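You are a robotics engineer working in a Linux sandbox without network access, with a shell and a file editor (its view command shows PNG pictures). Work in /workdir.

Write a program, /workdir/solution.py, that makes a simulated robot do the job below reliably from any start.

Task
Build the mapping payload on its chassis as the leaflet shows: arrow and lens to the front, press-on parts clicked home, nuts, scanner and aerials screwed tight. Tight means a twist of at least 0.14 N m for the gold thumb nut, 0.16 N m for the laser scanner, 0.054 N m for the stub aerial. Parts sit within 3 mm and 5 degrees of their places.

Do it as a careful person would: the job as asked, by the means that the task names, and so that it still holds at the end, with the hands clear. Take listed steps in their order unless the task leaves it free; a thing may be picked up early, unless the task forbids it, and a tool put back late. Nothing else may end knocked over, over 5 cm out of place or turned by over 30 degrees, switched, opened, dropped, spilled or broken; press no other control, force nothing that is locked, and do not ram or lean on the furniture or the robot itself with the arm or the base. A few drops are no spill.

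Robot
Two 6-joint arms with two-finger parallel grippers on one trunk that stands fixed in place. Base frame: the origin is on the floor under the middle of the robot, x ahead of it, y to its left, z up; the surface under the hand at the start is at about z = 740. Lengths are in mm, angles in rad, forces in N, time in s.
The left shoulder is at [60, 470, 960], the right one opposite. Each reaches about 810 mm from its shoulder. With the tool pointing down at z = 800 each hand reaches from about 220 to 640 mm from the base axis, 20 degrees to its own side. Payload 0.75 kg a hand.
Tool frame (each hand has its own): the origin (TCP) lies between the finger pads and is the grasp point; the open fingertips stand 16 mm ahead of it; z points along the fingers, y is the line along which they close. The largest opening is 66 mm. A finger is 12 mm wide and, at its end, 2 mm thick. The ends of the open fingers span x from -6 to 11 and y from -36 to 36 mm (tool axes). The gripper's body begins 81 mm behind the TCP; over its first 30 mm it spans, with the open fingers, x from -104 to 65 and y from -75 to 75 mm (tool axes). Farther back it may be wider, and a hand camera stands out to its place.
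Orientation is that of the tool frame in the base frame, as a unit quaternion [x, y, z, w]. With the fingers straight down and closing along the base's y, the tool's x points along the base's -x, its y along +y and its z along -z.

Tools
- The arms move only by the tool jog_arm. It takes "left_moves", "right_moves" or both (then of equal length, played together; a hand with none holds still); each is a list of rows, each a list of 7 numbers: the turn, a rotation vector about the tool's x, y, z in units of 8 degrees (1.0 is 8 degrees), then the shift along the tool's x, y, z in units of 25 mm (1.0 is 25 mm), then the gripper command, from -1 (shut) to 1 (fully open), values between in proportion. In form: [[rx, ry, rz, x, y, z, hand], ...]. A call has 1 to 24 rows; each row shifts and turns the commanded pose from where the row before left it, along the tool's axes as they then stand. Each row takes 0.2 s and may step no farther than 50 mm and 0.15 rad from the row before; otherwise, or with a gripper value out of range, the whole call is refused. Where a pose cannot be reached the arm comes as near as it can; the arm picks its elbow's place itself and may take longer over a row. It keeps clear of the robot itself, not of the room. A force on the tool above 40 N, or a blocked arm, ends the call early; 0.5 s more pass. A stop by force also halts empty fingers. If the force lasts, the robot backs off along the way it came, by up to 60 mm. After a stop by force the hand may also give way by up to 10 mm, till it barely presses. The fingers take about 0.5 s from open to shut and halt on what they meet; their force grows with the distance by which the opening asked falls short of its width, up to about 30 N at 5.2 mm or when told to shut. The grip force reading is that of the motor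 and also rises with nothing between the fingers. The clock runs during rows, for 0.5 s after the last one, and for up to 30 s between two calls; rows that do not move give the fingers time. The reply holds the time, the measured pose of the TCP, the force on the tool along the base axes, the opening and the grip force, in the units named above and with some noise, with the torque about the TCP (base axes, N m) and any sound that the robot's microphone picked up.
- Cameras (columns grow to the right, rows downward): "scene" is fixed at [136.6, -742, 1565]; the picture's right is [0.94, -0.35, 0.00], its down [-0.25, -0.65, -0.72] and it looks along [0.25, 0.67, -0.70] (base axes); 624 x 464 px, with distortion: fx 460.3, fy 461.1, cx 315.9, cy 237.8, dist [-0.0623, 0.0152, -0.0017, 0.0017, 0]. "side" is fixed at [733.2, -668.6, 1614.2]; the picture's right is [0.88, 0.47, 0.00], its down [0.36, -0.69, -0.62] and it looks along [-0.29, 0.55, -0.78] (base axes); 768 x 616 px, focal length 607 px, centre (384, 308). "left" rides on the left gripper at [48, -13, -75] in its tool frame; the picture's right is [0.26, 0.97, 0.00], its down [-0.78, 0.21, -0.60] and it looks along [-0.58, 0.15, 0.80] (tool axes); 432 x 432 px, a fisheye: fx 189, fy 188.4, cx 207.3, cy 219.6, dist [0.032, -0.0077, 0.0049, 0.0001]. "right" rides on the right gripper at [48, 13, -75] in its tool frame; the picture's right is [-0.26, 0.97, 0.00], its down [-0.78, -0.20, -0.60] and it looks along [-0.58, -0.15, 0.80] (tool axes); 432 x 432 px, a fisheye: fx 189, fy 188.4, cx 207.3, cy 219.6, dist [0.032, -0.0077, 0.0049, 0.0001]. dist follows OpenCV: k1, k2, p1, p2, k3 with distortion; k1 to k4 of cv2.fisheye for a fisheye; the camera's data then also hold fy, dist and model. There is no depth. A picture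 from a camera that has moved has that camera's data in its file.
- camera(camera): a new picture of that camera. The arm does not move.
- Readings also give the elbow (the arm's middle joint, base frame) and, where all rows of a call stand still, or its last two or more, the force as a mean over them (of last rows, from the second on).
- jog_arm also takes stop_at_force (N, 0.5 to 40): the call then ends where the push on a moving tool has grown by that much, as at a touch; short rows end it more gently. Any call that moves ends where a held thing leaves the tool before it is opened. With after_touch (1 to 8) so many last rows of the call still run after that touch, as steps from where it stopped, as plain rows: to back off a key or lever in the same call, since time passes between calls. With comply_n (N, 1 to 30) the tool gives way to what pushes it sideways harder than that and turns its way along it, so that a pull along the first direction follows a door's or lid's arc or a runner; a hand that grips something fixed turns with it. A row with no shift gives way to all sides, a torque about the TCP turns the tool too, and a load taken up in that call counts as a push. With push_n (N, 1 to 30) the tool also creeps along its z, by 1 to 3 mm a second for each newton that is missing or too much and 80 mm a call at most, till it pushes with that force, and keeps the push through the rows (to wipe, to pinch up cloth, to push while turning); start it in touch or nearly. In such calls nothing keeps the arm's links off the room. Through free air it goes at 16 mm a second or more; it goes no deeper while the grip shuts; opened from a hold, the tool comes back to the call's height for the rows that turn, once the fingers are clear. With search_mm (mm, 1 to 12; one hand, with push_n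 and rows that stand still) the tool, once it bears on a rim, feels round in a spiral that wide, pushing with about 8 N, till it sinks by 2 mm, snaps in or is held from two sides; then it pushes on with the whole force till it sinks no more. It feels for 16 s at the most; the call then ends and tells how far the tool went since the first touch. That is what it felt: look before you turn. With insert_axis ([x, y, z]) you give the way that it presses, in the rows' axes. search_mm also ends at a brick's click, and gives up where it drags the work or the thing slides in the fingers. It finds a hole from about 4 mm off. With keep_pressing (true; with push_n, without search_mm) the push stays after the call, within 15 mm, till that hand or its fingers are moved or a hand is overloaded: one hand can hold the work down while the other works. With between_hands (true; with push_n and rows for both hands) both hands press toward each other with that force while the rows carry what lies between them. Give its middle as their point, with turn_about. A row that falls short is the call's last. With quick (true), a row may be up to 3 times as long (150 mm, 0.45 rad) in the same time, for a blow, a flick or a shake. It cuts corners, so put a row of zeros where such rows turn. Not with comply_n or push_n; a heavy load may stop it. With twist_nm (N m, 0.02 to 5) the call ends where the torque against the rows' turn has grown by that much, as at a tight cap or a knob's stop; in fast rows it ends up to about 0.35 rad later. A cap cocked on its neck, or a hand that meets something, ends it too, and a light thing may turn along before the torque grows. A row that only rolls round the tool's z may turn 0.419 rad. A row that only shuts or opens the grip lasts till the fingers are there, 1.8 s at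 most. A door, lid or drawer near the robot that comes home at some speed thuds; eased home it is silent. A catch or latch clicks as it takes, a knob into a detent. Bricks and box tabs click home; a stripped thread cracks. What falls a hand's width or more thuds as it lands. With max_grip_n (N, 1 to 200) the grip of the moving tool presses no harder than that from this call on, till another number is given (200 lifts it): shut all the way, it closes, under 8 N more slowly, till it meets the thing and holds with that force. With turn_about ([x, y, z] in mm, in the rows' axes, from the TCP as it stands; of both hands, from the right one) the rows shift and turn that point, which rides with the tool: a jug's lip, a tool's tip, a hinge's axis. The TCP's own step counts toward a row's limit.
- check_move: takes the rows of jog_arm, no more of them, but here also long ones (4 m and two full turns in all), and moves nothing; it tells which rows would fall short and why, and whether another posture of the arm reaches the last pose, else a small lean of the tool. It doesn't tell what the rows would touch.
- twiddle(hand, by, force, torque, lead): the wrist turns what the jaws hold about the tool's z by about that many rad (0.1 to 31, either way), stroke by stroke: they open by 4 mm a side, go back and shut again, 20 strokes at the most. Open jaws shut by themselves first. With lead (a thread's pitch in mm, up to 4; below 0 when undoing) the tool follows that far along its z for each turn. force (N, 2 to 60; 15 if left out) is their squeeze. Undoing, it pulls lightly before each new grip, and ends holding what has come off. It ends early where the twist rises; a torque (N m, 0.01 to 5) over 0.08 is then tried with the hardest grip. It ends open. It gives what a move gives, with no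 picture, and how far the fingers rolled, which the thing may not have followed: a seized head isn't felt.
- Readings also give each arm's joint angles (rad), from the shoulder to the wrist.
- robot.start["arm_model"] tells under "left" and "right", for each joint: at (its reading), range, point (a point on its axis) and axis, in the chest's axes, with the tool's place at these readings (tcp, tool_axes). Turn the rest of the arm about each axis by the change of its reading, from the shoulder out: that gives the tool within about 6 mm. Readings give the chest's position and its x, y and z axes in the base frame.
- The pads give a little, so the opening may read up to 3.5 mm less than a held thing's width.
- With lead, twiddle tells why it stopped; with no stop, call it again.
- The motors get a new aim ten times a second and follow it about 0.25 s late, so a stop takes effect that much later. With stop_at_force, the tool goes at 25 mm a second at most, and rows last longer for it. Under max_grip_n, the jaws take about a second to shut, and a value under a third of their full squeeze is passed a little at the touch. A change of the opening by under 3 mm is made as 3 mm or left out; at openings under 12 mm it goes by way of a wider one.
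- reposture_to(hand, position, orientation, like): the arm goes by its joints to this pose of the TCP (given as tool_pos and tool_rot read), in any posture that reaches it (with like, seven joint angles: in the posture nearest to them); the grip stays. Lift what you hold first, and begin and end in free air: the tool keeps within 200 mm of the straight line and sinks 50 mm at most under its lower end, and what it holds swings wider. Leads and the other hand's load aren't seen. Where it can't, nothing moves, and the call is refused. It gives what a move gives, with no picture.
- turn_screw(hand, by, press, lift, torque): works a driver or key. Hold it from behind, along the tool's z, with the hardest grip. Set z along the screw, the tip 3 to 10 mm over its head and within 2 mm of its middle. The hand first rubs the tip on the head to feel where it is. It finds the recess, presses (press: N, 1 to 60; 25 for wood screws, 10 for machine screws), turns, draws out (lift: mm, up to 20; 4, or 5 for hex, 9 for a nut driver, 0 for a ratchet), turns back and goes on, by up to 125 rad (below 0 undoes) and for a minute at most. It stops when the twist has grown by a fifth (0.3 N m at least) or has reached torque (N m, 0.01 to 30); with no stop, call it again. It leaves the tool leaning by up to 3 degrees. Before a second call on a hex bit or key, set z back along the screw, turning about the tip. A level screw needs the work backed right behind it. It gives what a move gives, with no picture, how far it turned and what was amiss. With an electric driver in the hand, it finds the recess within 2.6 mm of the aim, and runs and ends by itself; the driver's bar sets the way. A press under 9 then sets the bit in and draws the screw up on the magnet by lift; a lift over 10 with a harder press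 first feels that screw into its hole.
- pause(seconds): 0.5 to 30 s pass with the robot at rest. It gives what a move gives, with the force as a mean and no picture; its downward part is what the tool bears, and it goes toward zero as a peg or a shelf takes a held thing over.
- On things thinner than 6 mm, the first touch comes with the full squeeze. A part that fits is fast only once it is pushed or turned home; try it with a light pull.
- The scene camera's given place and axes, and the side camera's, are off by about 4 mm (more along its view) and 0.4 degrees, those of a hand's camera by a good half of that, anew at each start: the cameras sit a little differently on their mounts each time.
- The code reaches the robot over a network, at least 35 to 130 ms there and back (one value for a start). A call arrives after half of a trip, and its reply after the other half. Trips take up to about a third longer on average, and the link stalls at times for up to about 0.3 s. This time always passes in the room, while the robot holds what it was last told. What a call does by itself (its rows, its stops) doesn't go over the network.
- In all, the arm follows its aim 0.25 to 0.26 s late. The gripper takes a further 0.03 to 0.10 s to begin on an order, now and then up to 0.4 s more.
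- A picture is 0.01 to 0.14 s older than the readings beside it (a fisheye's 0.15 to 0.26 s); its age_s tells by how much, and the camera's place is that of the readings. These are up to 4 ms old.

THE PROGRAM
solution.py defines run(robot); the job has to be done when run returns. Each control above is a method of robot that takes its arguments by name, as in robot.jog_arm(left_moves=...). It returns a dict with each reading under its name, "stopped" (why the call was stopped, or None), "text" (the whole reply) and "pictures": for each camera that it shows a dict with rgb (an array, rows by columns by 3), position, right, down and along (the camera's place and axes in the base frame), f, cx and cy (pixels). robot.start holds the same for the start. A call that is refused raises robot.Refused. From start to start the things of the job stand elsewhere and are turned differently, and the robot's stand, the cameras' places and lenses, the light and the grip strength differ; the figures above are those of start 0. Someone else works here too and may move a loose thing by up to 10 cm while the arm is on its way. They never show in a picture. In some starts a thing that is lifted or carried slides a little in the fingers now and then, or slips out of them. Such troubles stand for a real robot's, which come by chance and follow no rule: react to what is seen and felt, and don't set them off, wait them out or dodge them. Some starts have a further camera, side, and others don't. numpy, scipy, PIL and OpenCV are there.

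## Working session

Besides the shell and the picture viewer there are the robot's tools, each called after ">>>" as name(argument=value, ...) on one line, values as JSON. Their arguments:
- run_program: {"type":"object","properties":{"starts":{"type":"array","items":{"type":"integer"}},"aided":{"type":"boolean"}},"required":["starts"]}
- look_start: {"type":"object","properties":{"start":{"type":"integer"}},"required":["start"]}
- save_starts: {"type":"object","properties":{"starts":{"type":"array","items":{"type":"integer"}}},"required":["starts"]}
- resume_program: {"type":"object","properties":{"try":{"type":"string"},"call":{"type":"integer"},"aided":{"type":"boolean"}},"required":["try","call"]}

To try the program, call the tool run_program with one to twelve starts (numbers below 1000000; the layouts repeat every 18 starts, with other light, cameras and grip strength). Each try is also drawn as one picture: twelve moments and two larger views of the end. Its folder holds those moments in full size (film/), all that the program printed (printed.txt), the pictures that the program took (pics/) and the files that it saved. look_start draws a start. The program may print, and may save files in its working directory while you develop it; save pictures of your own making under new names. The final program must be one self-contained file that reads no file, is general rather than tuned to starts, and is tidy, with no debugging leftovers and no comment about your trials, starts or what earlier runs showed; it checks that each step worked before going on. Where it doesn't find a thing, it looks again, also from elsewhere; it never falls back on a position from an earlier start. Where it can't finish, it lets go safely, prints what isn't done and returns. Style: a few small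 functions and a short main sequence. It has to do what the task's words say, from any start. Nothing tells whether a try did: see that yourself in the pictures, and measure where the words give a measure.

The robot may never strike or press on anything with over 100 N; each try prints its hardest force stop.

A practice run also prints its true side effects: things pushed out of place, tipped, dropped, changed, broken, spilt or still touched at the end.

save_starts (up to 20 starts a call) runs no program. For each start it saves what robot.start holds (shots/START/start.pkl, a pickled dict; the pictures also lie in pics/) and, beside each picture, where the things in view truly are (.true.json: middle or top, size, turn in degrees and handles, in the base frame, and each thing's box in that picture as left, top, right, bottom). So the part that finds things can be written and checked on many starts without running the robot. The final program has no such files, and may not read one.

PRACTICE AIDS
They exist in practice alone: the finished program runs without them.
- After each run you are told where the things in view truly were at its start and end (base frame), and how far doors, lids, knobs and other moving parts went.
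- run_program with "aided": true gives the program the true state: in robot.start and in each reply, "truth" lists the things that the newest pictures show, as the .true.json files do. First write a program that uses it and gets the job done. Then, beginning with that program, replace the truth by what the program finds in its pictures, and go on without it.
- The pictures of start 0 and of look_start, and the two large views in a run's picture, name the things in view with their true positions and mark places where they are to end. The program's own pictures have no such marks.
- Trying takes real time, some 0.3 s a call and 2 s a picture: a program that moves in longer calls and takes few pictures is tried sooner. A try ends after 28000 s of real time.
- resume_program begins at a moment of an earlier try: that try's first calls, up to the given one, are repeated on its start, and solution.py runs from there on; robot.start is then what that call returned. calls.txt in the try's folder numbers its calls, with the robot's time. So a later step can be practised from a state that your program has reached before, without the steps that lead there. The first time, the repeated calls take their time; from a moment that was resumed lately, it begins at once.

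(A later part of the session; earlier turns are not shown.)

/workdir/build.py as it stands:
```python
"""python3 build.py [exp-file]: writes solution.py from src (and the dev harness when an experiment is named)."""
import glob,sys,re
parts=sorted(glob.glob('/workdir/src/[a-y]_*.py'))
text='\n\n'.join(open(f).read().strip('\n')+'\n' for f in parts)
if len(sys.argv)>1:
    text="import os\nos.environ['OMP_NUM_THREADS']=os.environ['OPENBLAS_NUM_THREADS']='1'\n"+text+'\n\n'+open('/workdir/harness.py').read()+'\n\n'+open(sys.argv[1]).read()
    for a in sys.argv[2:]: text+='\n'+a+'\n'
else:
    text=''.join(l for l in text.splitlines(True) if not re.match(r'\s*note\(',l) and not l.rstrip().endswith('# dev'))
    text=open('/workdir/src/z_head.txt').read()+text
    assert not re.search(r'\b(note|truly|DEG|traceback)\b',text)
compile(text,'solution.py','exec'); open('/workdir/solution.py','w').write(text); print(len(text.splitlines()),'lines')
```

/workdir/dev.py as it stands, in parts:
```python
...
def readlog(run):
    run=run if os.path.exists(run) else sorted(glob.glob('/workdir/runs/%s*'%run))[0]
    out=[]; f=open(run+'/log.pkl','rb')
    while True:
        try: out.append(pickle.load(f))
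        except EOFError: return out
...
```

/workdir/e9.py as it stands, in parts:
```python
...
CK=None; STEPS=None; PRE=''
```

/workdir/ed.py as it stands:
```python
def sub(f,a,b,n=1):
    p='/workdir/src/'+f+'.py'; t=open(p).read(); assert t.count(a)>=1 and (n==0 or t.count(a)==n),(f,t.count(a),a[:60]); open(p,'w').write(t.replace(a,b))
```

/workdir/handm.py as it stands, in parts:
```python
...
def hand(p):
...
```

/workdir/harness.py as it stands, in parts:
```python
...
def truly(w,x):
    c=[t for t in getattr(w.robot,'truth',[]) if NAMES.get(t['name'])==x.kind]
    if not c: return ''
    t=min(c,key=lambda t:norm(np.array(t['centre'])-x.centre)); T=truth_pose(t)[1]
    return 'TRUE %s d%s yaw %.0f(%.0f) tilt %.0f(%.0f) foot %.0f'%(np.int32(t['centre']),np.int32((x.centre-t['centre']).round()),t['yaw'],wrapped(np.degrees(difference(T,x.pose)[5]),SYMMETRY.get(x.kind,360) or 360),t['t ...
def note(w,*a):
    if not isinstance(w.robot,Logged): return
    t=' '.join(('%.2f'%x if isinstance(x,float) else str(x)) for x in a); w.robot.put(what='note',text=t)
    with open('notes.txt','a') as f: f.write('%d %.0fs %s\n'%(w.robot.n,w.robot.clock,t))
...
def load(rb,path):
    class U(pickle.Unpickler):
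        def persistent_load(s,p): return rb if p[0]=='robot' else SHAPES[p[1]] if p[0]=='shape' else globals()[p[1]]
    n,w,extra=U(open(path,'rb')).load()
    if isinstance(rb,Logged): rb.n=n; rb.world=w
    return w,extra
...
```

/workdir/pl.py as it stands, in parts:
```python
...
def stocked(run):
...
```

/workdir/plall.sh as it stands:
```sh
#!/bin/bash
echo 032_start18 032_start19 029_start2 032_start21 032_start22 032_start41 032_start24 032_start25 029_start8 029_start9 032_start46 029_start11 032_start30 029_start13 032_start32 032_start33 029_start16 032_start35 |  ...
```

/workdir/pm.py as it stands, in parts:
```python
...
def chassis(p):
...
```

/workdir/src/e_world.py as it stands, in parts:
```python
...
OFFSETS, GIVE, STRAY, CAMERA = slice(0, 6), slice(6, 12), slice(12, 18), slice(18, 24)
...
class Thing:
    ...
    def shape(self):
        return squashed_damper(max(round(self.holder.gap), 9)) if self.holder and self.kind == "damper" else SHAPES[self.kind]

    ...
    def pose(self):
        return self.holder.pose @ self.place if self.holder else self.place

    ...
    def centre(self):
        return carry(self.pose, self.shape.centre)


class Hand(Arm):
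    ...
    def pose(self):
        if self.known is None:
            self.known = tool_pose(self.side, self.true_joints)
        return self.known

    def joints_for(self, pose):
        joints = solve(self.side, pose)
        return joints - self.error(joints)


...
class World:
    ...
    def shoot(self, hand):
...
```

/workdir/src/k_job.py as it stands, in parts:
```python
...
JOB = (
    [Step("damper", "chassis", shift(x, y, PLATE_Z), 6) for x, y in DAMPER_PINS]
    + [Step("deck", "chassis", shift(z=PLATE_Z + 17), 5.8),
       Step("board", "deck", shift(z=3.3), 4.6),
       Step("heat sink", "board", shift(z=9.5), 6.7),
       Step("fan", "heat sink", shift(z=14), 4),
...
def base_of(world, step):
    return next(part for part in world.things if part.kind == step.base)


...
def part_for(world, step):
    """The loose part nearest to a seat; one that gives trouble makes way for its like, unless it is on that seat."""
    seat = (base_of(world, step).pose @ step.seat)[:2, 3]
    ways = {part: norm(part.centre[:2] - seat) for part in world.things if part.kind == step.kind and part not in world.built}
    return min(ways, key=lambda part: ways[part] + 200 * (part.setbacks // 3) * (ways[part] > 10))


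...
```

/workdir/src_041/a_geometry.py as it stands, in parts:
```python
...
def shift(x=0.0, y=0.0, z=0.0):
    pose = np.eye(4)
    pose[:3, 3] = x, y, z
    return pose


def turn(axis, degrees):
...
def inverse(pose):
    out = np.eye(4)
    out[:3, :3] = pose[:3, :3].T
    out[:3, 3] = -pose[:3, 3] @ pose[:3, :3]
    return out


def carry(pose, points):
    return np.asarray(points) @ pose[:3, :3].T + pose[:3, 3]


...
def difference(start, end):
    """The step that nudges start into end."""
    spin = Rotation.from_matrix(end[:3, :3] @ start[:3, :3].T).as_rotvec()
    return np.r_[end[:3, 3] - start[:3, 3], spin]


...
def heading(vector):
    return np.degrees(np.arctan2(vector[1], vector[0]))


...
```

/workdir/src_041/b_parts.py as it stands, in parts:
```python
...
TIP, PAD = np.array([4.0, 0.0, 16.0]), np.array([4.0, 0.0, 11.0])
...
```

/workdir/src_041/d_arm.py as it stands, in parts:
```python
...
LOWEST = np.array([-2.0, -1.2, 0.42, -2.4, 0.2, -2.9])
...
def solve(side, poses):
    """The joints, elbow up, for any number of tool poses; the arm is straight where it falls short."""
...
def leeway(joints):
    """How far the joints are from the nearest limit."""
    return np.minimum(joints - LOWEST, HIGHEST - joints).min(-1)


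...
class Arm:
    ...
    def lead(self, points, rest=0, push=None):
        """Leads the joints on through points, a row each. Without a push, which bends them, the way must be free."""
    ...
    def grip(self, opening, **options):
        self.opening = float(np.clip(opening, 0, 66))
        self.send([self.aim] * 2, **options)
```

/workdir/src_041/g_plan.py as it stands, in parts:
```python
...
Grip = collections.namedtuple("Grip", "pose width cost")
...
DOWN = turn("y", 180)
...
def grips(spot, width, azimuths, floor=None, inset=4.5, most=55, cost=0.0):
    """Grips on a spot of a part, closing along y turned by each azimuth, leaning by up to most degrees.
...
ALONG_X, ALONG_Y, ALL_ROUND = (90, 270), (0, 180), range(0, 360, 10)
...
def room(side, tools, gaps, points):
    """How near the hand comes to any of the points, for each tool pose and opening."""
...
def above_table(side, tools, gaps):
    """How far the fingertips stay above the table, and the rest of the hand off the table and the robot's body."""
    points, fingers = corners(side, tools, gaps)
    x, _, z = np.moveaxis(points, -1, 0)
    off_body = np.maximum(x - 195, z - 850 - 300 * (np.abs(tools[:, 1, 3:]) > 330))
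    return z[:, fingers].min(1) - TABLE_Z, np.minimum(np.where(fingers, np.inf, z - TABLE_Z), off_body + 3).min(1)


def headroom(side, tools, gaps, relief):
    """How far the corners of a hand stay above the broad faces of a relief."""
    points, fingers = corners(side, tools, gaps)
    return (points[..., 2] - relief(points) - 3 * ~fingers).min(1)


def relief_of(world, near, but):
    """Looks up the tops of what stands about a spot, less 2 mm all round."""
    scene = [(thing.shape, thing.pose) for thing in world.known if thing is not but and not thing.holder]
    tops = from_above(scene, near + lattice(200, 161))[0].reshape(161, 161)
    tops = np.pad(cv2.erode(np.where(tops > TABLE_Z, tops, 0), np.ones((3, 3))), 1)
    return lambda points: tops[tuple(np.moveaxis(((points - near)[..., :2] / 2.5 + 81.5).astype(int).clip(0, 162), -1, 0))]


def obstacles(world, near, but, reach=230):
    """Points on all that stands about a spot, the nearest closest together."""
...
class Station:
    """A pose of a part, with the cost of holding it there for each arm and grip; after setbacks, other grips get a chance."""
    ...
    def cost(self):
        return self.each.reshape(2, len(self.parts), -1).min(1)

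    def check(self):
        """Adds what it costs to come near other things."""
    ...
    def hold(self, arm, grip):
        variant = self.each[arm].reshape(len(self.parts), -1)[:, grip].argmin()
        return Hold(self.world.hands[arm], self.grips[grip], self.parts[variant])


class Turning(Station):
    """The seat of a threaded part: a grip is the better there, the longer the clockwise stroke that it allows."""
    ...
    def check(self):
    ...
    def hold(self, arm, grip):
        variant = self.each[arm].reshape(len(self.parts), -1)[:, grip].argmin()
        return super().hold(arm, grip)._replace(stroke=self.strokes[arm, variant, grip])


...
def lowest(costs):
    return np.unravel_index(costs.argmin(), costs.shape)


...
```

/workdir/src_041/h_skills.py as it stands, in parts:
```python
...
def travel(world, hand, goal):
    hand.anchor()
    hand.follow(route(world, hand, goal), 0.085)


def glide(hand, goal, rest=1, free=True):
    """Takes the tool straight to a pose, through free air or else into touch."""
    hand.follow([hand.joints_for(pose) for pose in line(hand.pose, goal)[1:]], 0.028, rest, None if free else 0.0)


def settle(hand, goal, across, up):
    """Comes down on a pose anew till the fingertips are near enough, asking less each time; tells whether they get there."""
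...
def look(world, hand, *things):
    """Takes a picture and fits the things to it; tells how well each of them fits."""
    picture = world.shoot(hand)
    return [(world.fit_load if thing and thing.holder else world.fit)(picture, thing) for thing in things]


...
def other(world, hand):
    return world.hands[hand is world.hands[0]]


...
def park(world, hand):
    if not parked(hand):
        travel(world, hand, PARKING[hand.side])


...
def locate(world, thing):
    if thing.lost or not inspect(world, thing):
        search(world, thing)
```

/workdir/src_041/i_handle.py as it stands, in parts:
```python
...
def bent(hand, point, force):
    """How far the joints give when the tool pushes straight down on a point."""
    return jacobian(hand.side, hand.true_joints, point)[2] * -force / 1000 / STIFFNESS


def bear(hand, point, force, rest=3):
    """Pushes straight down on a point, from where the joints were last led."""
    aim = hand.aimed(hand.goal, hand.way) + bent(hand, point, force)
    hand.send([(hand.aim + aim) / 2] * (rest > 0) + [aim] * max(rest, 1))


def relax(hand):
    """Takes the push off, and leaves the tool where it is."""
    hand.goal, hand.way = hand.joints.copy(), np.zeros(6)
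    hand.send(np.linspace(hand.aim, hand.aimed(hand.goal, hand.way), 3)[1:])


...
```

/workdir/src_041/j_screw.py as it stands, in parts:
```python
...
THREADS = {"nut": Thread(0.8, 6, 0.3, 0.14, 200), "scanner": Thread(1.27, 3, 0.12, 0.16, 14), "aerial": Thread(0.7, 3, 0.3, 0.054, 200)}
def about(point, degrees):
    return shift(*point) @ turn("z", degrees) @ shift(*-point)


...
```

```bash
cd /workdir && python3 - <<'EOF'
import pickle,numpy as np
s=pickle.load(open('shots/0/start.pkl','rb'))
print(np.array(s['arm_model']['right']['range']).round(2).tolist())
EOF
C=7.5 ./plall.sh 2>&1 | cut -c1-330; grep -a "fan" runs/033_start10/notes.txt | cut -c1-170 | head -12
```

```text
[[-3.05, 3.05], [-1.82, 1.22], [0.0, 0.0], [0.03, 3.11], [-3.05, 3.05], [-1.83, 2.2], [-3.05, 3.05]]
L0 4s nut(300,0) r10>10 l10>10 =8; aeri(320,0) r10>10 l20>20 =12; aeri(516,-355) r20>20 =9
L1 5s damp(296,-10) r10>10 l25>65 =9; deck(300,20) l45>45 r20>20 =8; came(426,-336) r25>25 r40>50 =8; nut(551,-260) r25>25 =8; aeri(260,-60) r5>5 l30>30 =15
L2 5s damp(581,-85) r45>45 =8; damp(300,60) l35>55 r20>20 =8; damp(296,70) l20>20 r30>60 =9; aeri(260,0) r1>0 l20>20 =12
L3 4s damp(250,-4) r10>10 l25>65 =9; deck(360,0) l34>55 r35>35 =9; nut(320,0) r10>10 l30>30 =11; scan(556,-438) r40>40 =9; aeri(260,-60) r5>5 l35>35 =15; aeri(570,-354) r40>40 =12
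L4 5s damp(289,-80) l20>20 r25>65 =9; nut(300,0) r0>0 l10>10 =9; aeri(320,0) r10>10 l25>25 =13; aeri(526,-353) r20>20 =9
L5 5s damp(302,-110) l10>10 r25>65 =8; aeri(260,0) r1>0 l20>20 =12
L6 6s damp(270,-156) l40>40 r25>65 =11; aeri(260,0) r1>0 l10>10 =10
L7 5s aeri(473,-298) r25>25 =9
L8 5s aeri(476,-302) r25>25 =9
L9 7s damp(315,209) l30>30 l25>65 =10; damp(311,194) l30>30 l25>65 =10; damp(730,302) l45>45 =9; scan(260,0) r0>0 l15>15 =9; aeri(320,0) r10>10 l15>15 =11; aeri(524,-307) r30>30 =11
L10 5s fan(340,120) l40>40 l40>40 =25; brid(340,0) r40>40 l45>45 =8; nut(320,-60) r10>10 l30>30 =11; nut(407,-312) r25>25 =8; scan(396,-438) r45>45 =9; aeri(280,-60) r10>10 l40>40 =15; aeri(580,-348) r40>40 =13
L11 4s damp(504,430) l40>40 l30>60 =10
L12 5s came(393,-149) r50>50 r40>50 =14; nut(300,0) r5>5 l10>10 =8; aeri(320,0) r10>10 l20>20 =12; aeri(524,-351) r20>20 =9
L13 4s aeri(260,0) r0>0 l20>20 =12
L14 5s damp(335,-111) l35>35 r25>65 =11; nut(300,0) r5>5 l10>10 =8; aeri(320,0) r10>10 l20>20 =12; aeri(518,-356) r20>20 =8
L15 6s damp(300,-80) l15>15 l40>50 r20>20 =10; aeri(260,0) r0>0 l20>20 =12
L16 5s damp(317,-10) l25>25 l25>65 =9; damp(252,167) l25>25 l25>65 =9; nut(530,-322) r40>40 =9; aeri(260,-60) r5>5 l45>45 =19; aeri(569,-408) r30>30 =10
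L17 5s nut(504,-292) r40>40 =9; scan(414,-378) r30>30 =8; aeri(260,-60) r6>5 l45>45 =18; aeri(574,-402) r30>30 =10
64 122s found fan 1.18 [675.03 105.18 740.  ]
64 122s stock fan  [673.47 104.01 745.15] TRUE [666  98 746] d[ 7  6 -1] yaw 88(0) tilt 0(0) foot 740
484 812s inspect fan 1.25 TRUE [666  98 746] d[ 7  6 -1] yaw 88(0) tilt 0(0) foot 740
484 812s PLAN fan 22.90 left False [ 0.61 -0.35 -0.71] [ 0.71  0.02 -0.7 ] [340. 120. 740.]
494 824s at fan left miss [1.05 0.35 0.59] q 0.53
497 828s SETBACK the fan lies askew in the fingers
513 854s inspect fan 1.43 TRUE [336 113 746] d[ 7  3 -1] yaw 139(1) tilt 0(1) foot 740
513 854s PLAN fan 2.58 left True [-0.42 -0.48 -0.77] [ 0.64 -0.   -0.76] [561.29   6.   810.06]
519 862s at fan left miss [-0.66 -0.58  0.37] q 0.52
```

```bash
cd /workdir && cat > jl.py <<'EOF'
from dev import *
log=readlog(sys.argv[1]); a,b=int(sys.argv[2]),int(sys.argv[3]); np.set_printoptions(precision=3)
for r in log:
    if a<=r['n']<=b and r['what'] in('jog_arm','reposture_to'):
        side=r['args'].get('hand') or [k for k in r['args'] if k.endswith('moves')][0].split('_')[0]; rp=r['reply']
        sg=np.array([1]*6 if side=='right' else [-1,1,1,-1,1,-1]); j=np.delete(rp[side+'_joint angles'],2)*sg
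        aim=np.delete(r['args']['like'],2)*sg if 'like' in r['args'] else r['aims'][side]
        print(r['n'],'%.1f'%rp['clock'],len(r['args'].get(side+'_moves',[])),'j',j,'j-aim',np.int32((j-aim)*1e3),'pos',np.array(rp[side+'_tool_pos']).round(1),'F',np.int32(rp[side+'_force']),'gap',rp[side+'_finger_gap'],rp.get('heard') or '')
EOF
python3 jl.py 042_start64 106 137 | cut -c1-200 | grep -v "^11[5-9]\|^12[0-4]"; python3 jl.py 042_start64 653 664 | cut -c1-200
```

```text
106 197.3 4 j [-0.557  1.134  0.796  0.171  0.539 -0.323] j-aim [ 2  5  5 -7  1 12] pos [665.8 113.7 771.7] F [0 0 3] gap 65.9 
108 198.9 4 j [-0.552  1.161  0.766  0.164  0.534 -0.328] j-aim [ 0  8  0 -5  9 -2] pos [669.7 113.9 765.7] F [-12   8   5] gap 65.9 
109 199.8 0 j [-0.555  1.148  0.78   0.171  0.552 -0.314] j-aim [ 3 63 -7 -4 10  1] pos [666.3 114.7 768. ] F [14 -8 -5] gap 65.9 
110 200.6 0 j [-0.555  1.148  0.785  0.171  0.532 -0.337] j-aim [ 4 -6  3 -6  7  2] pos [667.2 113.7 767.4] F [-10   8   9] gap 65.9 
111 201.5 0 j [-0.557  1.14   0.787  0.173  0.536 -0.321] j-aim [ 2 60 -1  5  1 -5] pos [667.6 113.  772.5] F [14 -9 -5] gap 65.9 
112 202.4 0 j [-0.555  1.154  0.778  0.162  0.529 -0.33 ] j-aim [ 0  0  8 -6  6  2] pos [668.1 112.6 767. ] F [-11   7   5] gap 65.9 
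113 203.3 0 j [-0.557  1.14   0.791  0.175  0.534 -0.323] j-aim [ 1 59  1  2 -4 -9] pos [667.1 112.9 771.8] F [15 -8 -6] gap 65.9 
114 204.2 0 j [-0.553  1.152  0.784  0.168  0.524 -0.332] j-aim [ 1 -6 13 -2  0 -3] pos [668.4 113.5 766.9] F [-12   8   8] gap 65.9 
125 221.1 4 j [-0.555  1.141  0.789  0.161  0.548 -0.316] j-aim [ 1  5  4 -1  0  0] pos [665.  114.2 768.4] F [0 1 3] gap 65.9 
127 222.5 3 j [-0.553  1.161  0.763  0.166  0.543 -0.323] j-aim [ 4  4 -1 -5  9  0] pos [669.  113.7 766.5] F [-6  4  4] gap 65.9 
128 223.4 0 j [-0.555  1.145  0.777  0.155  0.56  -0.298] j-aim [ 3 61 -5 -3  7  4] pos [665.8 113.7 770.4] F [14 -9 -5] gap 65.9 
129 224.3 0 j [-0.555  1.152  0.778  0.171  0.532 -0.325] j-aim [ 3 -6 11 -2  1 -2] pos [668.2 112.9 767.7] F [-10   6   6] gap 65.9 
130 225.2 0 j [-0.555  1.145  0.784  0.168  0.543 -0.316] j-aim [ 3 60  0  3 -3 -2] pos [666.6 113.5 769.7] F [10 -7 -6] gap 65.9 
131 226.1 0 j [-0.55   1.162  0.773  0.162  0.541 -0.316] j-aim [ 2  0  7 -9  7  4] pos [668.3 116.9 762.1] F [-8  6  6] gap 65.9 
132 227.0 0 j [-0.557  1.145  0.782  0.176  0.555 -0.321] j-aim [ 2 62  0  6  6 -8] pos [665.4 114.2 768.8] F [ 7 -3 -5] gap 65.9 
133 227.9 0 j [-0.557  1.155  0.771  0.166  0.538 -0.325] j-aim [  0  -7   5   0   7 -10] pos [667.8 111.9 767.6] F [-10   7   8] gap 65.9 
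134 228.8 0 j [-0.555  1.14   0.785  0.159  0.543 -0.304] j-aim [ 1 57  1 -2 -2  1] pos [666.9 112.9 772.5] F [15 -9 -7] gap 65.9 
135 229.7 0 j [-0.552  1.155  0.778  0.164  0.529 -0.321] j-aim [  6 -12  11  -6  -2  -1] pos [668.9 114.2 766.3] F [-10  10  11] gap 65.9 
136 230.6 0 j [-0.555  1.147  0.777  0.157  0.559 -0.304] j-aim [ 4 62 -5 -7  9  6] pos [666.  113.6 769.4] F [13 -8 -6] gap 65.9 
137 231.5 0 j [-0.557  1.159  0.77   0.176  0.531 -0.339] j-aim [  3 -10   4   1  -1 -17] pos [669.5 112.5 766.8] F [-9  5  7] gap 65.9 
653 926.1 3 j [-0.518  1.145  0.824 -0.091  0.394  0.059] j-aim [ 2 12 -2  4  8 -3] pos [677.3 109.4 771.9] F [-11   6   3] gap 65.9 
655 927.7 4 j [-0.518  1.162  0.819 -0.089  0.375  0.059] j-aim [ 1  4 13  3  4 -5] pos [678.2 109.2 764.4] F [-4  2  4] gap 65.9 
656 928.5 0 j [-0.518  1.152  0.824 -0.086  0.389  0.056] j-aim [ -3  60  -1   8  -3 -11] pos [676.9 110.6 767.4] F [13 -8 -6] gap 65.9 
657 929.4 0 j [-0.517  1.162  0.815 -0.096  0.382  0.068] j-aim [-2  2  9  2  9 -4] pos [678.8 110.5 764.3] F [-11   6   7] gap 65.9 
658 930.3 0 j [-0.517  1.145  0.827 -0.099  0.396  0.072] j-aim [ 2 58  1  0  1  2] pos [676.7 110.7 770. ] F [16 -8 -5] gap 65.9 
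659 931.2 0 j [-0.517  1.162  0.817 -0.103  0.377  0.07 ] j-aim [ 2  0 11 -7  5  4] pos [678.4 109.8 764.3] F [-11   7   5] gap 65.9 
660 932.1 0 j [-0.518  1.148  0.82  -0.087  0.396  0.056] j-aim [ 1 60 -5  3  4 -6] pos [677.9 110.4 770.6] F [15 -7 -6] gap 65.9 
661 933.0 0 j [-0.517  1.162  0.819 -0.106  0.375  0.075] j-aim [ 2 -1 13 -9  3  3] pos [678.4 109.3 764.4] F [-11   6   7] gap 65.9 
662 933.9 0 j [-0.518  1.148  0.826 -0.099  0.393  0.075] j-aim [ 1 60  0 -8  1 10] pos [676.9 110.  769.4] F [14 -8 -6] gap 65.9 
663 934.8 0 j [-0.517  1.161  0.819 -0.098  0.377  0.07 ] j-aim [ 2 -4 13 -9  3  4] pos [678.1 109.8 764.5] F [-10   6   6] gap 65.9 
664 935.7 0 j [-0.518  1.147  0.82  -0.082  0.398  0.051] j-aim [  1  59  -5   6   6 -11] pos [677.7 110.5 770.8] F [15 -8 -6] gap 65.9 
```

```bash
cd /workdir && cat > q8.py <<'EOF'
from dev import *
class R: Refused=Exception
run,kind=sys.argv[1],sys.argv[2]
w,_=load(R(),'runs/%s/ck_%s.pkl'%(run,sys.argv[3] if len(sys.argv)>3 else 'step0'))
x=max([t for t in w.things if t.kind==kind],key=lambda t:t.centre[0]); print(x.centre-w.chassis.pose[:3,3],heading(x.pose[:2,0]))
h=w.hands[0]; mid=x.centre
pts,rel=obstacles(w,mid,x),relief_of(w,mid,x)
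res=[]
for az in range(-90,30,5):
  o=carry(turn('z',-az)@x.pose,x.shape.points); lo,hi=o.min(0),o.max(0)
  for flip in (0,180):
   for floor in (1.5,4.8,6.3):
    for off in (0,-0.2,-0.33):
      spot=np.r_[(lo+hi)[:2]/2,740+floor+3]+[off*(hi[0]-lo[0]),0,0]
      G=grips(carry(turn('z',az),spot),hi[1]-lo[1],[az+flip],740+floor)
      T=np.array([g.pose for g in G]); gaps=np.full(len(T),min(hi[1]-lo[1]+9,66.))
      J=solve('left',T)-h.errors[OFFSETS]; lw=leeway(J); tips,body=above_table('left',T,gaps)
      left=np.minimum(room('left',T,gaps,pts),headroom('left',T,gaps,rel))
      for k in np.flatnonzero((lw>-0.035)&(body>3)): res.append((left[k],az,flip,floor,off,5*k-55,lw[k],body[k],hi[1]-lo[1],J[k,2]))
res=np.array(res)
for floor in (1.5,4.8,6.3):
  for off in (0,-0.2,-0.33):
    for lim in (0,-0.035):
      r=res[(res[:,3]==floor)&(res[:,4]==off)&(res[:,6]>lim)&(res[:,8]<53)]
      if len(r): print(floor,off,lim,r[r[:,0].argmax()])
EOF
python3 q8.py 042_start64 fan; python3 q8.py 040_start82 fan
```

```text
[111.56  99.07   5.4 ] -2.2222101378343995
1.5 0 0 [ -4.33 -15.     0.     1.5    0.   -45.     0.01  27.66  47.4    0.86]
1.5 0 -0.035 [ -1.19 -15.     0.     1.5    0.   -40.    -0.03  35.64  47.4    0.72]
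1.5 -0.2 0 [ -3.73 -15.     0.     1.5   -0.2  -40.     0.02  35.64  47.4    0.82]
1.5 -0.2 -0.035 [ -3.73 -15.     0.     1.5   -0.2  -40.     0.02  35.64  47.4    0.82]
1.5 -0.33 0 [ -2.82 -25.     0.     1.5   -0.33 -45.     0.07  27.66  51.86   1.06]
1.5 -0.33 -0.035 [ -2.82 -25.     0.     1.5   -0.33 -45.     0.07  27.66  51.86   1.06]
4.8 0 0 [ -1.95 -25.     0.     4.8    0.   -40.     0.01  38.94  51.86   0.79]
4.8 0 -0.035 [  0.15 -15.     0.     4.8    0.   -40.    -0.03  38.94  47.4    0.72]
4.8 -0.2 0 [ -3.13 -20.     0.     4.8   -0.2  -40.     0.05  38.94  49.82   0.87]
4.8 -0.2 -0.035 [ -2.11 -10.     0.     4.8   -0.2  -40.    -0.    38.94  44.62   0.76]
4.8 -0.33 0 [ -3.01 -25.     0.     4.8   -0.33 -45.     0.07  30.96  51.86   1.07]
4.8 -0.33 -0.035 [ -3.01 -25.     0.     4.8   -0.33 -45.     0.07  30.96  51.86   1.07]
6.3 0 0 [ -0.59 -15.     0.     6.3    0.   -45.     0.02  32.46  47.4    0.86]
6.3 0 -0.035 [  1.33 -15.     0.     6.3    0.   -40.    -0.02  40.44  47.4    0.72]
6.3 -0.2 0 [ -2.51 -15.     0.     6.3   -0.2  -40.     0.03  40.44  47.4    0.83]
6.3 -0.2 -0.035 [ -1.74 -10.     0.     6.3   -0.2  -40.    -0.    40.44  44.62   0.76]
6.3 -0.33 0 [ -3.11 -25.     0.     6.3   -0.33 -45.     0.08  32.46  51.86   1.07]
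6.3 -0.33 -0.035 [ -1.8   -5.     0.     6.3   -0.33 -40.    -0.01  40.44  41.51   0.74]
[113.04  97.55   4.96] -1.808582571202704
1.5 0 0 [ -3.55 -15.     0.     1.5    0.   -45.     0.    27.66  47.62   0.83]
1.5 0 -0.035 [ -2.68 -20.     0.     1.5    0.   -40.    -0.03  35.64  50.02   0.73]
1.5 -0.2 0 [ -4.32 -25.     0.     1.5   -0.2  -45.     0.08  27.66  52.04   0.99]
1.5 -0.2 -0.035 [ -4.02 -25.     0.     1.5   -0.2  -35.    -0.02  43.35  52.04   0.7 ]
1.5 -0.33 0 [ -3.43 -15.     0.     1.5   -0.33 -45.     0.07  27.66  47.62   0.97]
1.5 -0.33 -0.035 [ -3.43 -15.     0.     1.5   -0.33 -45.     0.07  27.66  47.62   0.97]
4.8 0 0 [ -2.2  -15.     0.     4.8    0.   -45.     0.01  30.96  47.62   0.84]
4.8 0 -0.035 [ -0.62 -20.     0.     4.8    0.   -40.    -0.02  38.94  50.02   0.73]
4.8 -0.2 0 [ -2.74 -15.     0.     4.8   -0.2  -40.     0.01  38.94  47.62   0.8 ]
4.8 -0.2 -0.035 [ -2.34 -20.     0.     4.8   -0.2  -35.    -0.03  46.65  50.02   0.67]
4.8 -0.33 0 [ -2.88 -20.     0.     4.8   -0.33 -45.     0.1   30.96  50.02   1.02]
4.8 -0.33 -0.035 [ -2.88 -20.     0.     4.8   -0.33 -45.     0.1   30.96  50.02   1.02]
6.3 0 0 [ -1.37 -20.     0.     6.3    0.   -45.     0.03  32.46  50.02   0.88]
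6.3 0 -0.035 [  0.2  -25.     0.     6.3    0.   -40.    -0.    40.44  52.04   0.76]
6.3 -0.2 0 [ -1.58 -15.     0.     6.3   -0.2  -40.     0.02  40.44  47.62   0.8 ]
6.3 -0.2 -0.035 [ -1.58 -15.     0.     6.3   -0.2  -40.     0.02  40.44  47.62   0.8 ]
6.3 -0.33 0 [ -2.7  -25.     0.     6.3   -0.33 -45.     0.08  32.46  52.04   1.05]
6.3 -0.33 -0.035 [ -2.7  -25.     0.     6.3   -0.33 -45.     0.08  32.46  52.04   1.05]
```

```bash
cd /workdir && cat > e13.py <<'EOF'
def dragtest(world,thing,way,force,azs=ALL_ROUND):
    locate(world,thing)
    top=carry(thing.pose,thing.shape.points)[:,2].max(); spot=np.r_[thing.centre[:2],top]
    G=[Grip(inverse(thing.pose)@shift(*spot) @ turn("z", azimuth) @ turn("y", lean) @ DOWN @ shift(*-TIP + [np.clip(lean / 3, -4.6, 4.6), 0, 0]), 0, 0) for azimuth in azs for lean in range(-60,61,5)]
    st=Station(world,thing,thing.pose,0,G).check(); hand,grip=st.hold(*lowest(st.cost))[:2]
    note(world,'DRAG',thing.kind,st.cost.min(),hand.side,(thing.pose@grip.pose)[:3,2],(thing.pose@grip.pose)[:3,0])
    park(world, other(world, hand))
    travel(world, hand, shift(z=45) @ thing.pose @ grip.pose)
    hand.grip(0)
    look(world, hand, thing)
    glide(hand, shift(z=4) @ thing.pose @ grip.pose)
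    settle(hand, shift(z=4) @ thing.pose @ grip.pose, 2, 2.0)
    p0=shift(z=-1) @ thing.pose @ grip.pose
    glide(hand, p0, rest=0, free=False)
    bear(hand,spot,force)
    note(world,'on',difference(p0,hand.pose)[:3],hand.force)
    for k in range(1,5):
        goal=shift(*np.array(way)*15*k)@p0
        hand.lead([hand.joints_for(shift(*np.array(way)*(15*k-s))@p0) for s in (12,9,6,3,0)],1,bent(hand,spot,force))
        world.shoot(hand)
        note(world,'dragged',difference(p0,hand.pose)[:3],hand.force,truly(world,thing))
    relax(hand); glide(hand,shift(z=40)@hand.pose)
    world.shoot(hand); note(world,'after',truly(world,thing))
def experiment(rb):
    w,ex=load(rb,CK)
    by=lambda k:[t for t in w.things if t.kind==k]
    dragtest(w,by('fan')[0],(0,1),6)
    dragtest(w,by('board')[0],(0,1),5)
    dragtest(w,by('nut')[0],(0,-1),5)
    dragtest(w,by('damper')[0],(-1,0),5)
    dragtest(w,by('drive')[0],(-1,0),5)
EOF
python3 build.py e13.py "CK='/workdir/runs/042_start64/ck_step0.pkl'"
```

```text
2474 lines
```

>>> resume_program(try="042_start64", call=138, aided=true)

```text
start 64: the program ran to its end; ended at 411 s after 133 calls; force stops 0; side effects: none; picture: runs/043_start64/film.png
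truly, at the start (base frame, mm): sensor deck middle [645.0, 381.0, 782.0], turned 93.0 degrees; red heat sink middle [344.0, 228.0, 749.0], turned 108.0 degrees; orange motion sensor middle [491.0, 402.0, 750.0], turned -146.0 degrees; blue bridge middle [683.0, -156.0, 767.0], turned -59.0 degrees; blue damper middle [551.0, 333.0, 748.0], turned 153.0 degrees; blue damper middle [551.0, 471.0, 748.0], turned 80.0 degrees; blue damper middle [333.0, 453.0, 748.0], turned 86.0 degrees; blue damper middle [470.0, 172.0, 748.0], turned 168.0 degrees; computer board middle [407.0, -51.0, 748.0], turned 79.0 degrees; small fan middle [666.0, 98.0, 746.0], turned 88.0 degrees; white camera middle [431.0, -265.0, 751.0], turned -32.0 degrees; gold thumb nut middle [507.0, -311.0, 746.0], turned -62.0 degrees; gold thumb nut middle [399.0, -316.0, 746.0], turned -65.0 degrees; laser scanner middle [387.0, -442.0, 766.0], turned -121.0 degrees; red data drive middle [456.0, -197.0, 746.0], turned 62.0 degrees; stub aerial middle [572.0, -301.0, 787.0], turned -90.0 degrees
truly, at the end (base frame, mm): sensor deck middle [645.0, 381.0, 782.0], turned 93.0 degrees; red heat sink middle [344.0, 228.0, 749.0], turned 108.0 degrees; orange motion sensor middle [491.0, 402.0, 750.0], turned -146.0 degrees; blue bridge middle [683.0, -156.0, 767.0], turned -59.0 degrees; blue damper middle [551.0, 333.0, 748.0], turned 153.0 degrees; blue damper middle [551.0, 471.0, 748.0], turned 80.0 degrees; blue damper middle [326.0, 453.0, 748.0], turned 176.0 degrees; blue damper middle [470.0, 172.0, 748.0], turned 168.0 degrees; computer board middle [409.0, 8.0, 748.0], turned 78.0 degrees; small fan middle [666.0, 152.0, 746.0], turned 88.0 degrees; white camera middle [431.0, -265.0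, 751.0], turned -32.0 degrees; gold thumb nut middle [508.0, -314.0, 746.0], turned -63.0 degrees; gold thumb nut middle [399.0, -316.0, 746.0], turned -65.0 degrees; laser scanner middle [387.0, -442.0, 766.0], turned -121.0 degrees; red data drive middle [398.0, -195.0, 746.0], turned 62.0 degrees; stub aerial middle [572.0, -301.0, 787.0], turned -90.0 degrees
```

```bash
cd /workdir; cut -c1-170 runs/043_start64/notes.txt | grep -v settle
```

```text
144 241s inspect fan 1.29 TRUE [666  98 746] d[ 7  6 -1] yaw 88(0) tilt 0(0) foot 740
144 241s DRAG fan 1.48 left [ 0.61 -0.35 -0.71] [-0.61  0.35 -0.71]
151 252s on [ 0.58 -2.94  4.15] [ 2.3  -1.26 11.99]
153 254s dragged [-2.17  9.23  4.18] [12.5 -9.3  1.5] TRUE [664 107 746] d[ 9 -3 -1] yaw 87(1) tilt 0(0) foot 740
155 256s dragged [-2.64 23.84  4.21] [ 9.  -7.1  1. ] TRUE [664 121 746] d[  9 -17  -1] yaw 88(0) tilt 0(0) foot 740
157 258s dragged [-2.56 39.04  3.95] [10.  -7.1  1.6] TRUE [664 136 746] d[  9 -32  -1] yaw 88(0) tilt 0(0) foot 740
159 260s dragged [-2.06 54.2   3.95] [10.5 -6.4  1.2] TRUE [665 151 746] d[  8 -47  -1] yaw 87(1) tilt 0(0) foot 740
162 263s after TRUE [666 152 746] d[  7 -48  -1] yaw 88(0) tilt 0(0) foot 740
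169 274s inspect board 1.15 TRUE [407 -51 748] d[6 6 0] yaw 79(-0) tilt 0(0) foot 740
169 274s DRAG board 0.15 right [ 0.22  0.13 -0.97] [-0.84 -0.48 -0.26]
180 296s on [-1.24 -0.35 -4.18] [3.04 3.22 7.07]
182 298s dragged [ 0.22 11.56 -4.76] [ -6.8 -11.1   8.4] TRUE [410 -39 748] d[ 4 -7  0] yaw 79(-0) tilt 0(0) foot 740
184 300s dragged [-0.32 27.13 -4.65] [-4.4 -9.3  6.1] TRUE [409 -23 748] d[  5 -23   0] yaw 78(1) tilt 0(0) foot 740
186 302s dragged [ 0.03 42.86 -4.61] [ -6.8 -12.2   6.2] TRUE [410  -7 748] d[  4 -39   0] yaw 78(1) tilt 0(0) foot 740
188 304s dragged [-0.66 57.69 -4.89] [ -6.7 -13.2   7.2] TRUE [409   8 748] d[  5 -54   0] yaw 78(1) tilt 0(0) foot 740
191 307s after TRUE [409   8 748] d[  5 -54   0] yaw 78(1) tilt 0(0) foot 740
198 318s inspect nut 1.12 TRUE [ 507 -311  746] d[9 5 0] yaw -62(-29) tilt 0(0) foot 740
198 318s DRAG nut 0.08 right [ 0.08  0.03 -1.  ] [-0.94 -0.34 -0.09]
205 328s on [-0.09  0.08  2.87] [-1.13  0.07 20.34]
207 330s dragged [  0.14 -14.78   2.7 ] [ 6.9  3.2 -1.9] TRUE [ 508 -315  747] d[ 8  9 -1] yaw -62(-29) tilt 1(0) foot 740
209 332s dragged [ -3.22 -30.23  -3.53] [ 7.6  3.4 -2.6] TRUE [ 508 -314  746] d[8 8 0] yaw -63(-28) tilt 0(0) foot 740
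211 334s dragged [ -5.26 -46.26  -8.25] [ 9.6  2.4 -3.5] TRUE [ 508 -314  746] d[8 8 0] yaw -63(-28) tilt 0(0) foot 740
213 336s dragged [ -4.65 -60.78  -7.83] [ 8.5  2.6 -4.1] TRUE [ 508 -314  746] d[8 8 0] yaw -63(-28) tilt 0(0) foot 740
216 339s after TRUE [ 508 -314  746] d[8 8 0] yaw -63(-28) tilt 0(0) foot 740
224 352s inspect damper 0.99 TRUE [333 453 748] d[3 4 0] yaw 86(1) tilt 90(90) foot 740
224 352s DRAG damper 0.05 left [-0.16  0.06 -0.98] [-0.93  0.34  0.17]
233 364s on [ 2.41 -1.34  0.11] [-2.05  0.18 10.83]
235 366s dragged [-14.67   0.18  -0.49] [ 6.3 -0.2 -3.4] TRUE [326 453 748] d[10  4  0] yaw 176(-90) tilt 90(90) foot 737
237 368s dragged [-31.29   0.04  -2.54] [ 6.6 -0.4 -4.7] TRUE [326 453 748] d[10  4  0] yaw 176(-90) tilt 90(90) foot 737
239 370s dragged [-45.94   0.71  -1.33] [ 6.6 -0.3 -5.3] TRUE [326 453 748] d[10  4  0] yaw 176(-90) tilt 90(90) foot 737
241 372s dragged [-61.21   0.52  -2.17] [ 6.5  0.  -5.6] TRUE [326 453 748] d[10  4  0] yaw 176(-90) tilt 90(90) foot 737
244 376s after TRUE [326 453 748] d[10  4  0] yaw 176(-90) tilt 90(90) foot 737
253 390s inspect drive 1.07 TRUE [ 456 -197  746] d[8 5 0] yaw 62(0) tilt 90(90) foot 740
253 390s DRAG drive 0.08 right [ 0.16  0.06 -0.98] [-0.93 -0.34 -0.17]
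260 400s on [1.57 0.63 3.11] [-6.7  -4.57 14.35]
262 402s dragged [-12.91   0.84   2.99] [10.3  5.9  3.5] TRUE [ 444 -195  746] d[20  3  0] yaw 62(0) tilt 90(90) foot 740
264 404s dragged [-28.39   0.91   2.83] [9.5 5.9 2.6] TRUE [ 428 -195  746] d[36  3  0] yaw 62(0) tilt 90(90) foot 740
266 406s dragged [-43.41   0.44   2.96] [9.3 5.2 3.1] TRUE [ 413 -195  746] d[51  3  0] yaw 62(0) tilt 90(90) foot 740
268 408s dragged [-58.92   0.25   2.73] [8.7 5.4 3.5] TRUE [ 398 -195  746] d[66  3  0] yaw 62(0) tilt 90(90) foot 740
271 411s after TRUE [ 398 -195  746] d[66  3  0] yaw 62(0) tilt 90(90) foot 740
```

```bash
cd /workdir && cat > ts.py <<'EOF'
"""best screwing holds per chassis place, with everything else built"""
from pl import *
for run in sys.argv[1:]:
    w=stocked(run); out=[]
    for st in JOB:
        base=base_of(w,st); seat=base.pose@st.seat; x=part_for(w,st)
        if st.kind in THREADS:
            g=Turning(w,x,seat,8).check(); h=g.hold(*lowest(g.cost))
            T=np.array([about(seat[:3,3],-a)@h.part@h.grip.pose for a in range(0,h.stroke+1,5)]); J=solve(h.hand.side,T)-h.hand.errors[OFFSETS]
            out.append('%s %s l%.0f s%d e%.2f w%.2f z%.0f c%.1f'%(st.kind[:3],h.hand.side[0],lean(T[0]),h.stroke,J[:,2].min(),leeway(J).min(),carry(h.grip.pose,TIP)[2],g.cost.min()))
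        x.place=seat; w.built.append(x)
    print('L%02d'%(int(run.split('start')[1])%18),np.int32(w.chassis.pose[:2,3]),' | '.join(out),flush=True)
EOF
cat > tsall.sh <<'EOF'
#!/bin/bash
echo 032_start18 032_start19 029_start2 032_start21 032_start24 032_start25 029_start9 029_start11 029_start16 | xargs -P2 -n5 python3 ts.py 2>&1 | sort
EOF
chmod +x tsall.sh; ./tsall.sh
cat > p44.py <<'EOF'
from ed import sub
sub('g_plan','''    """The cost of tool poses to the arm: infinite out of reach, high when stretched or leaning far."""
    joints = solve(hand.side, tools) - hand.errors[OFFSETS]
    lean = np.arccos(np.clip(-tools[..., 2, 2], -1, 1))
    return np.where(leeway(joints) > 0, 0.6 * lean ** 2 + 1.2 * np.exp(-leeway(joints) / caution), np.inf)''',
'''    """The cost of tool poses to the arm: infinite out of reach, high at a limit, when stretched or when leaning far."""
    joints = solve(hand.side, tools) - hand.errors[OFFSETS]
    lean, spare = np.arccos(np.clip(-tools[..., 2, 2], -1, 1)), leeway(joints).clip(-1)
    straight = 9 * np.exp((LOWEST[2] - joints[..., 2]) / 0.09)
    return np.where(spare > -0.035, 0.6 * lean ** 2 + 1.2 * np.exp(-spare / caution) + straight + (4 - 100 * spare) * (spare < 0), np.inf)''')
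EOF
python3 p44.py; echo; ./tsall.sh
```

```text
L00 [502  -2] nut l l10 s105 e0.52 w0.10 z5 c5.0 | nut r l10 s90 e0.66 w0.17 z5 c5.0 | sca r l30 s75 e0.74 w0.23 z41 c6.9 | aer l l25 s90 e0.45 w0.02 z54 c8.2 | aer r l20 s60 e0.61 w0.09 z44 c7.9
L01 [500 -51] nut l l25 s75 e0.64 w0.13 z7 c7.2 | nut r l0 s240 e0.76 w0.22 z4 c2.1 | sca r l15 s90 e0.70 w0.24 z40 c5.3 | aer l l40 s75 e0.66 w0.08 z65 c10.3 | aer r l10 s90 e0.52 w0.06 z44 c5.7
L02 [457 -49] nut l l10 s90 e0.54 w0.11 z5 c5.3 | nut r l0 s240 e1.04 w0.38 z4 c1.8 | sca r l0 s240 e0.54 w0.12 z40 c2.1 | aer l l25 s75 e0.63 w0.10 z54 c8.1 | aer r l0 s240 e0.67 w0.14 z44 c2.6
L03 [553   0] nut l l30 s75 e0.85 w0.23 z7 c7.2 | nut r l35 s90 e0.82 w0.20 z7 c7.3 | sca l l45 s75 e0.67 w0.13 z41 c8.5 | aer l l35 s75 e0.46 w-0.00 z64 c9.9 | aer r l40 s60 e0.67 w0.10 z65 c10.1
L06 [450  -2] nut l l0 s240 e0.75 w0.22 z4 c2.1 | nut r l0 s240 e0.79 w0.24 z4 c2.0 | sca r l15 s90 e0.59 w0.17 z40 c5.4 | aer l l10 s90 e0.66 w0.12 z44 c5.6 | aer r l5 s90 e0.50 w0.05 z44 c5.2
L07 [453  54] nut l l0 s240 e1.10 w0.41 z4 c1.8 | nut l l15 s90 e0.65 w0.16 z6 c5.6 | sca l l0 s240 e0.65 w0.23 z40 c1.9 | aer l l0 s240 e0.77 w0.12 z44 c2.5 | aer r l30 s75 e0.76 w0.15 z54 c7.9
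L09 [508  46] nut l l0 s240 e0.65 w0.17 z4 c2.2 | nut r l25 s75 e0.68 w0.16 z7 c6.8 | sca l l15 s75 e0.61 w0.19 z40 c5.7 | aer l l15 s75 e0.70 w0.15 z44 c6.7 | aer r l40 s60 e0.84 w0.19 z65 c10.1
L11 [ 456 -149] nut r l0 s240 e0.99 w0.34 z4 c1.9 | nut r l0 s240 e1.45 w0.60 z4 c1.6 | sca r l0 s240 e1.20 w0.53 z40 c1.5 | aer r l0 s240 e0.42 w-0.00 z44 c3.1 | aer r l0 s240 e1.19 w0.41 z44 c2.2
L16 [553 -54] nut l l40 s90 e0.50 w0.02 z8 c8.3 | nut r l10 s90 e0.52 w0.10 z5 c5.3 | sca r l40 s90 e0.86 w0.26 z41 c7.2 | aer l l45 s45 e0.64 w0.06 z65 c14.1 | aer r l30 s60 e0.73 w0.15 z54 c8.7

L00 [502  -2] nut l l20 s105 e0.78 w0.22 z6 c5.6 | nut r l15 s90 e0.80 w0.24 z6 c5.5 | sca r l35 s75 e0.86 w0.28 z41 c7.0 | aer l l30 s75 e0.84 w0.20 z54 c8.4 | aer r l25 s60 e0.78 w0.18 z54 c8.1
L01 [500 -51] nut r l30 s75 e0.78 w0.19 z7 c7.4 | nut r l0 s240 e0.76 w0.22 z4 c2.3 | sca r l20 s90 e0.84 w0.31 z40 c5.6 | aer l l35 s45 e0.78 w0.16 z64 c10.5 | aer r l15 s90 e0.68 w0.13 z44 c6.3
L02 [457 -49] nut l l20 s90 e0.84 w0.25 z6 c5.7 | nut r l0 s240 e1.04 w0.38 z4 c1.8 | sca r l5 s150 e0.65 w0.23 z40 c3.6 | aer l l30 s60 e0.95 w0.26 z54 c8.4 | aer r l0 s240 e0.67 w0.14 z44 c3.1
L03 [553   0] nut l l30 s75 e0.85 w0.23 z7 c7.3 | nut r l35 s90 e0.82 w0.20 z7 c7.3 | sca r l45 s60 e0.93 w0.22 z41 c8.8 | aer l l40 s60 e0.70 w0.10 z65 c10.8 | aer r l40 s60 e0.67 w0.10 z65 c10.6
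L06 [450  -2] nut l l0 s240 e0.75 w0.22 z4 c2.3 | nut r l0 s240 e0.79 w0.24 z4 c2.1 | sca r l20 s105 e0.73 w0.25 z40 c5.7 | aer l l15 s90 e0.81 w0.19 z44 c5.9 | aer r l10 s90 e0.69 w0.15 z44 c5.6
L07 [453  54] nut l l0 s240 e1.10 w0.41 z4 c1.8 | nut l l20 s90 e0.79 w0.23 z6 c5.9 | sca l l0 s240 e0.65 w0.01 z40 c2.6 | aer l l0 s240 e0.77 w0.12 z44 c2.7 | aer r l30 s75 e0.76 w0.15 z54 c8.1
L09 [508  46] nut l l0 s240 e0.65 w0.17 z4 c2.9 | nut r l30 s75 e0.82 w0.22 z7 c7.0 | sca l l20 s75 e0.78 w0.28 z40 c5.9 | aer l l20 s75 e0.85 w0.22 z44 c6.8 | aer r l40 s60 e0.84 w0.19 z65 c10.1
L11 [ 456 -149] nut r l0 s240 e0.99 w0.34 z4 c1.9 | nut r l0 s240 e1.45 w0.60 z4 c1.6 | sca r l0 s240 e1.20 w0.53 z40 c1.5 | aer r l5 s120 e0.63 w0.12 z44 c5.0 | aer r l0 s240 e1.19 w0.41 z44 c2.2
L16 [553 -54] nut r l40 s60 e0.86 w0.20 z8 c9.4 | nut r l20 s90 e0.81 w0.24 z6 c5.7 | sca r l40 s90 e0.86 w0.26 z41 c7.2 | aer l l45 s45 e0.64 w0.06 z65 c14.4 | aer r l30 s60 e0.73 w0.15 z54 c9.0
```

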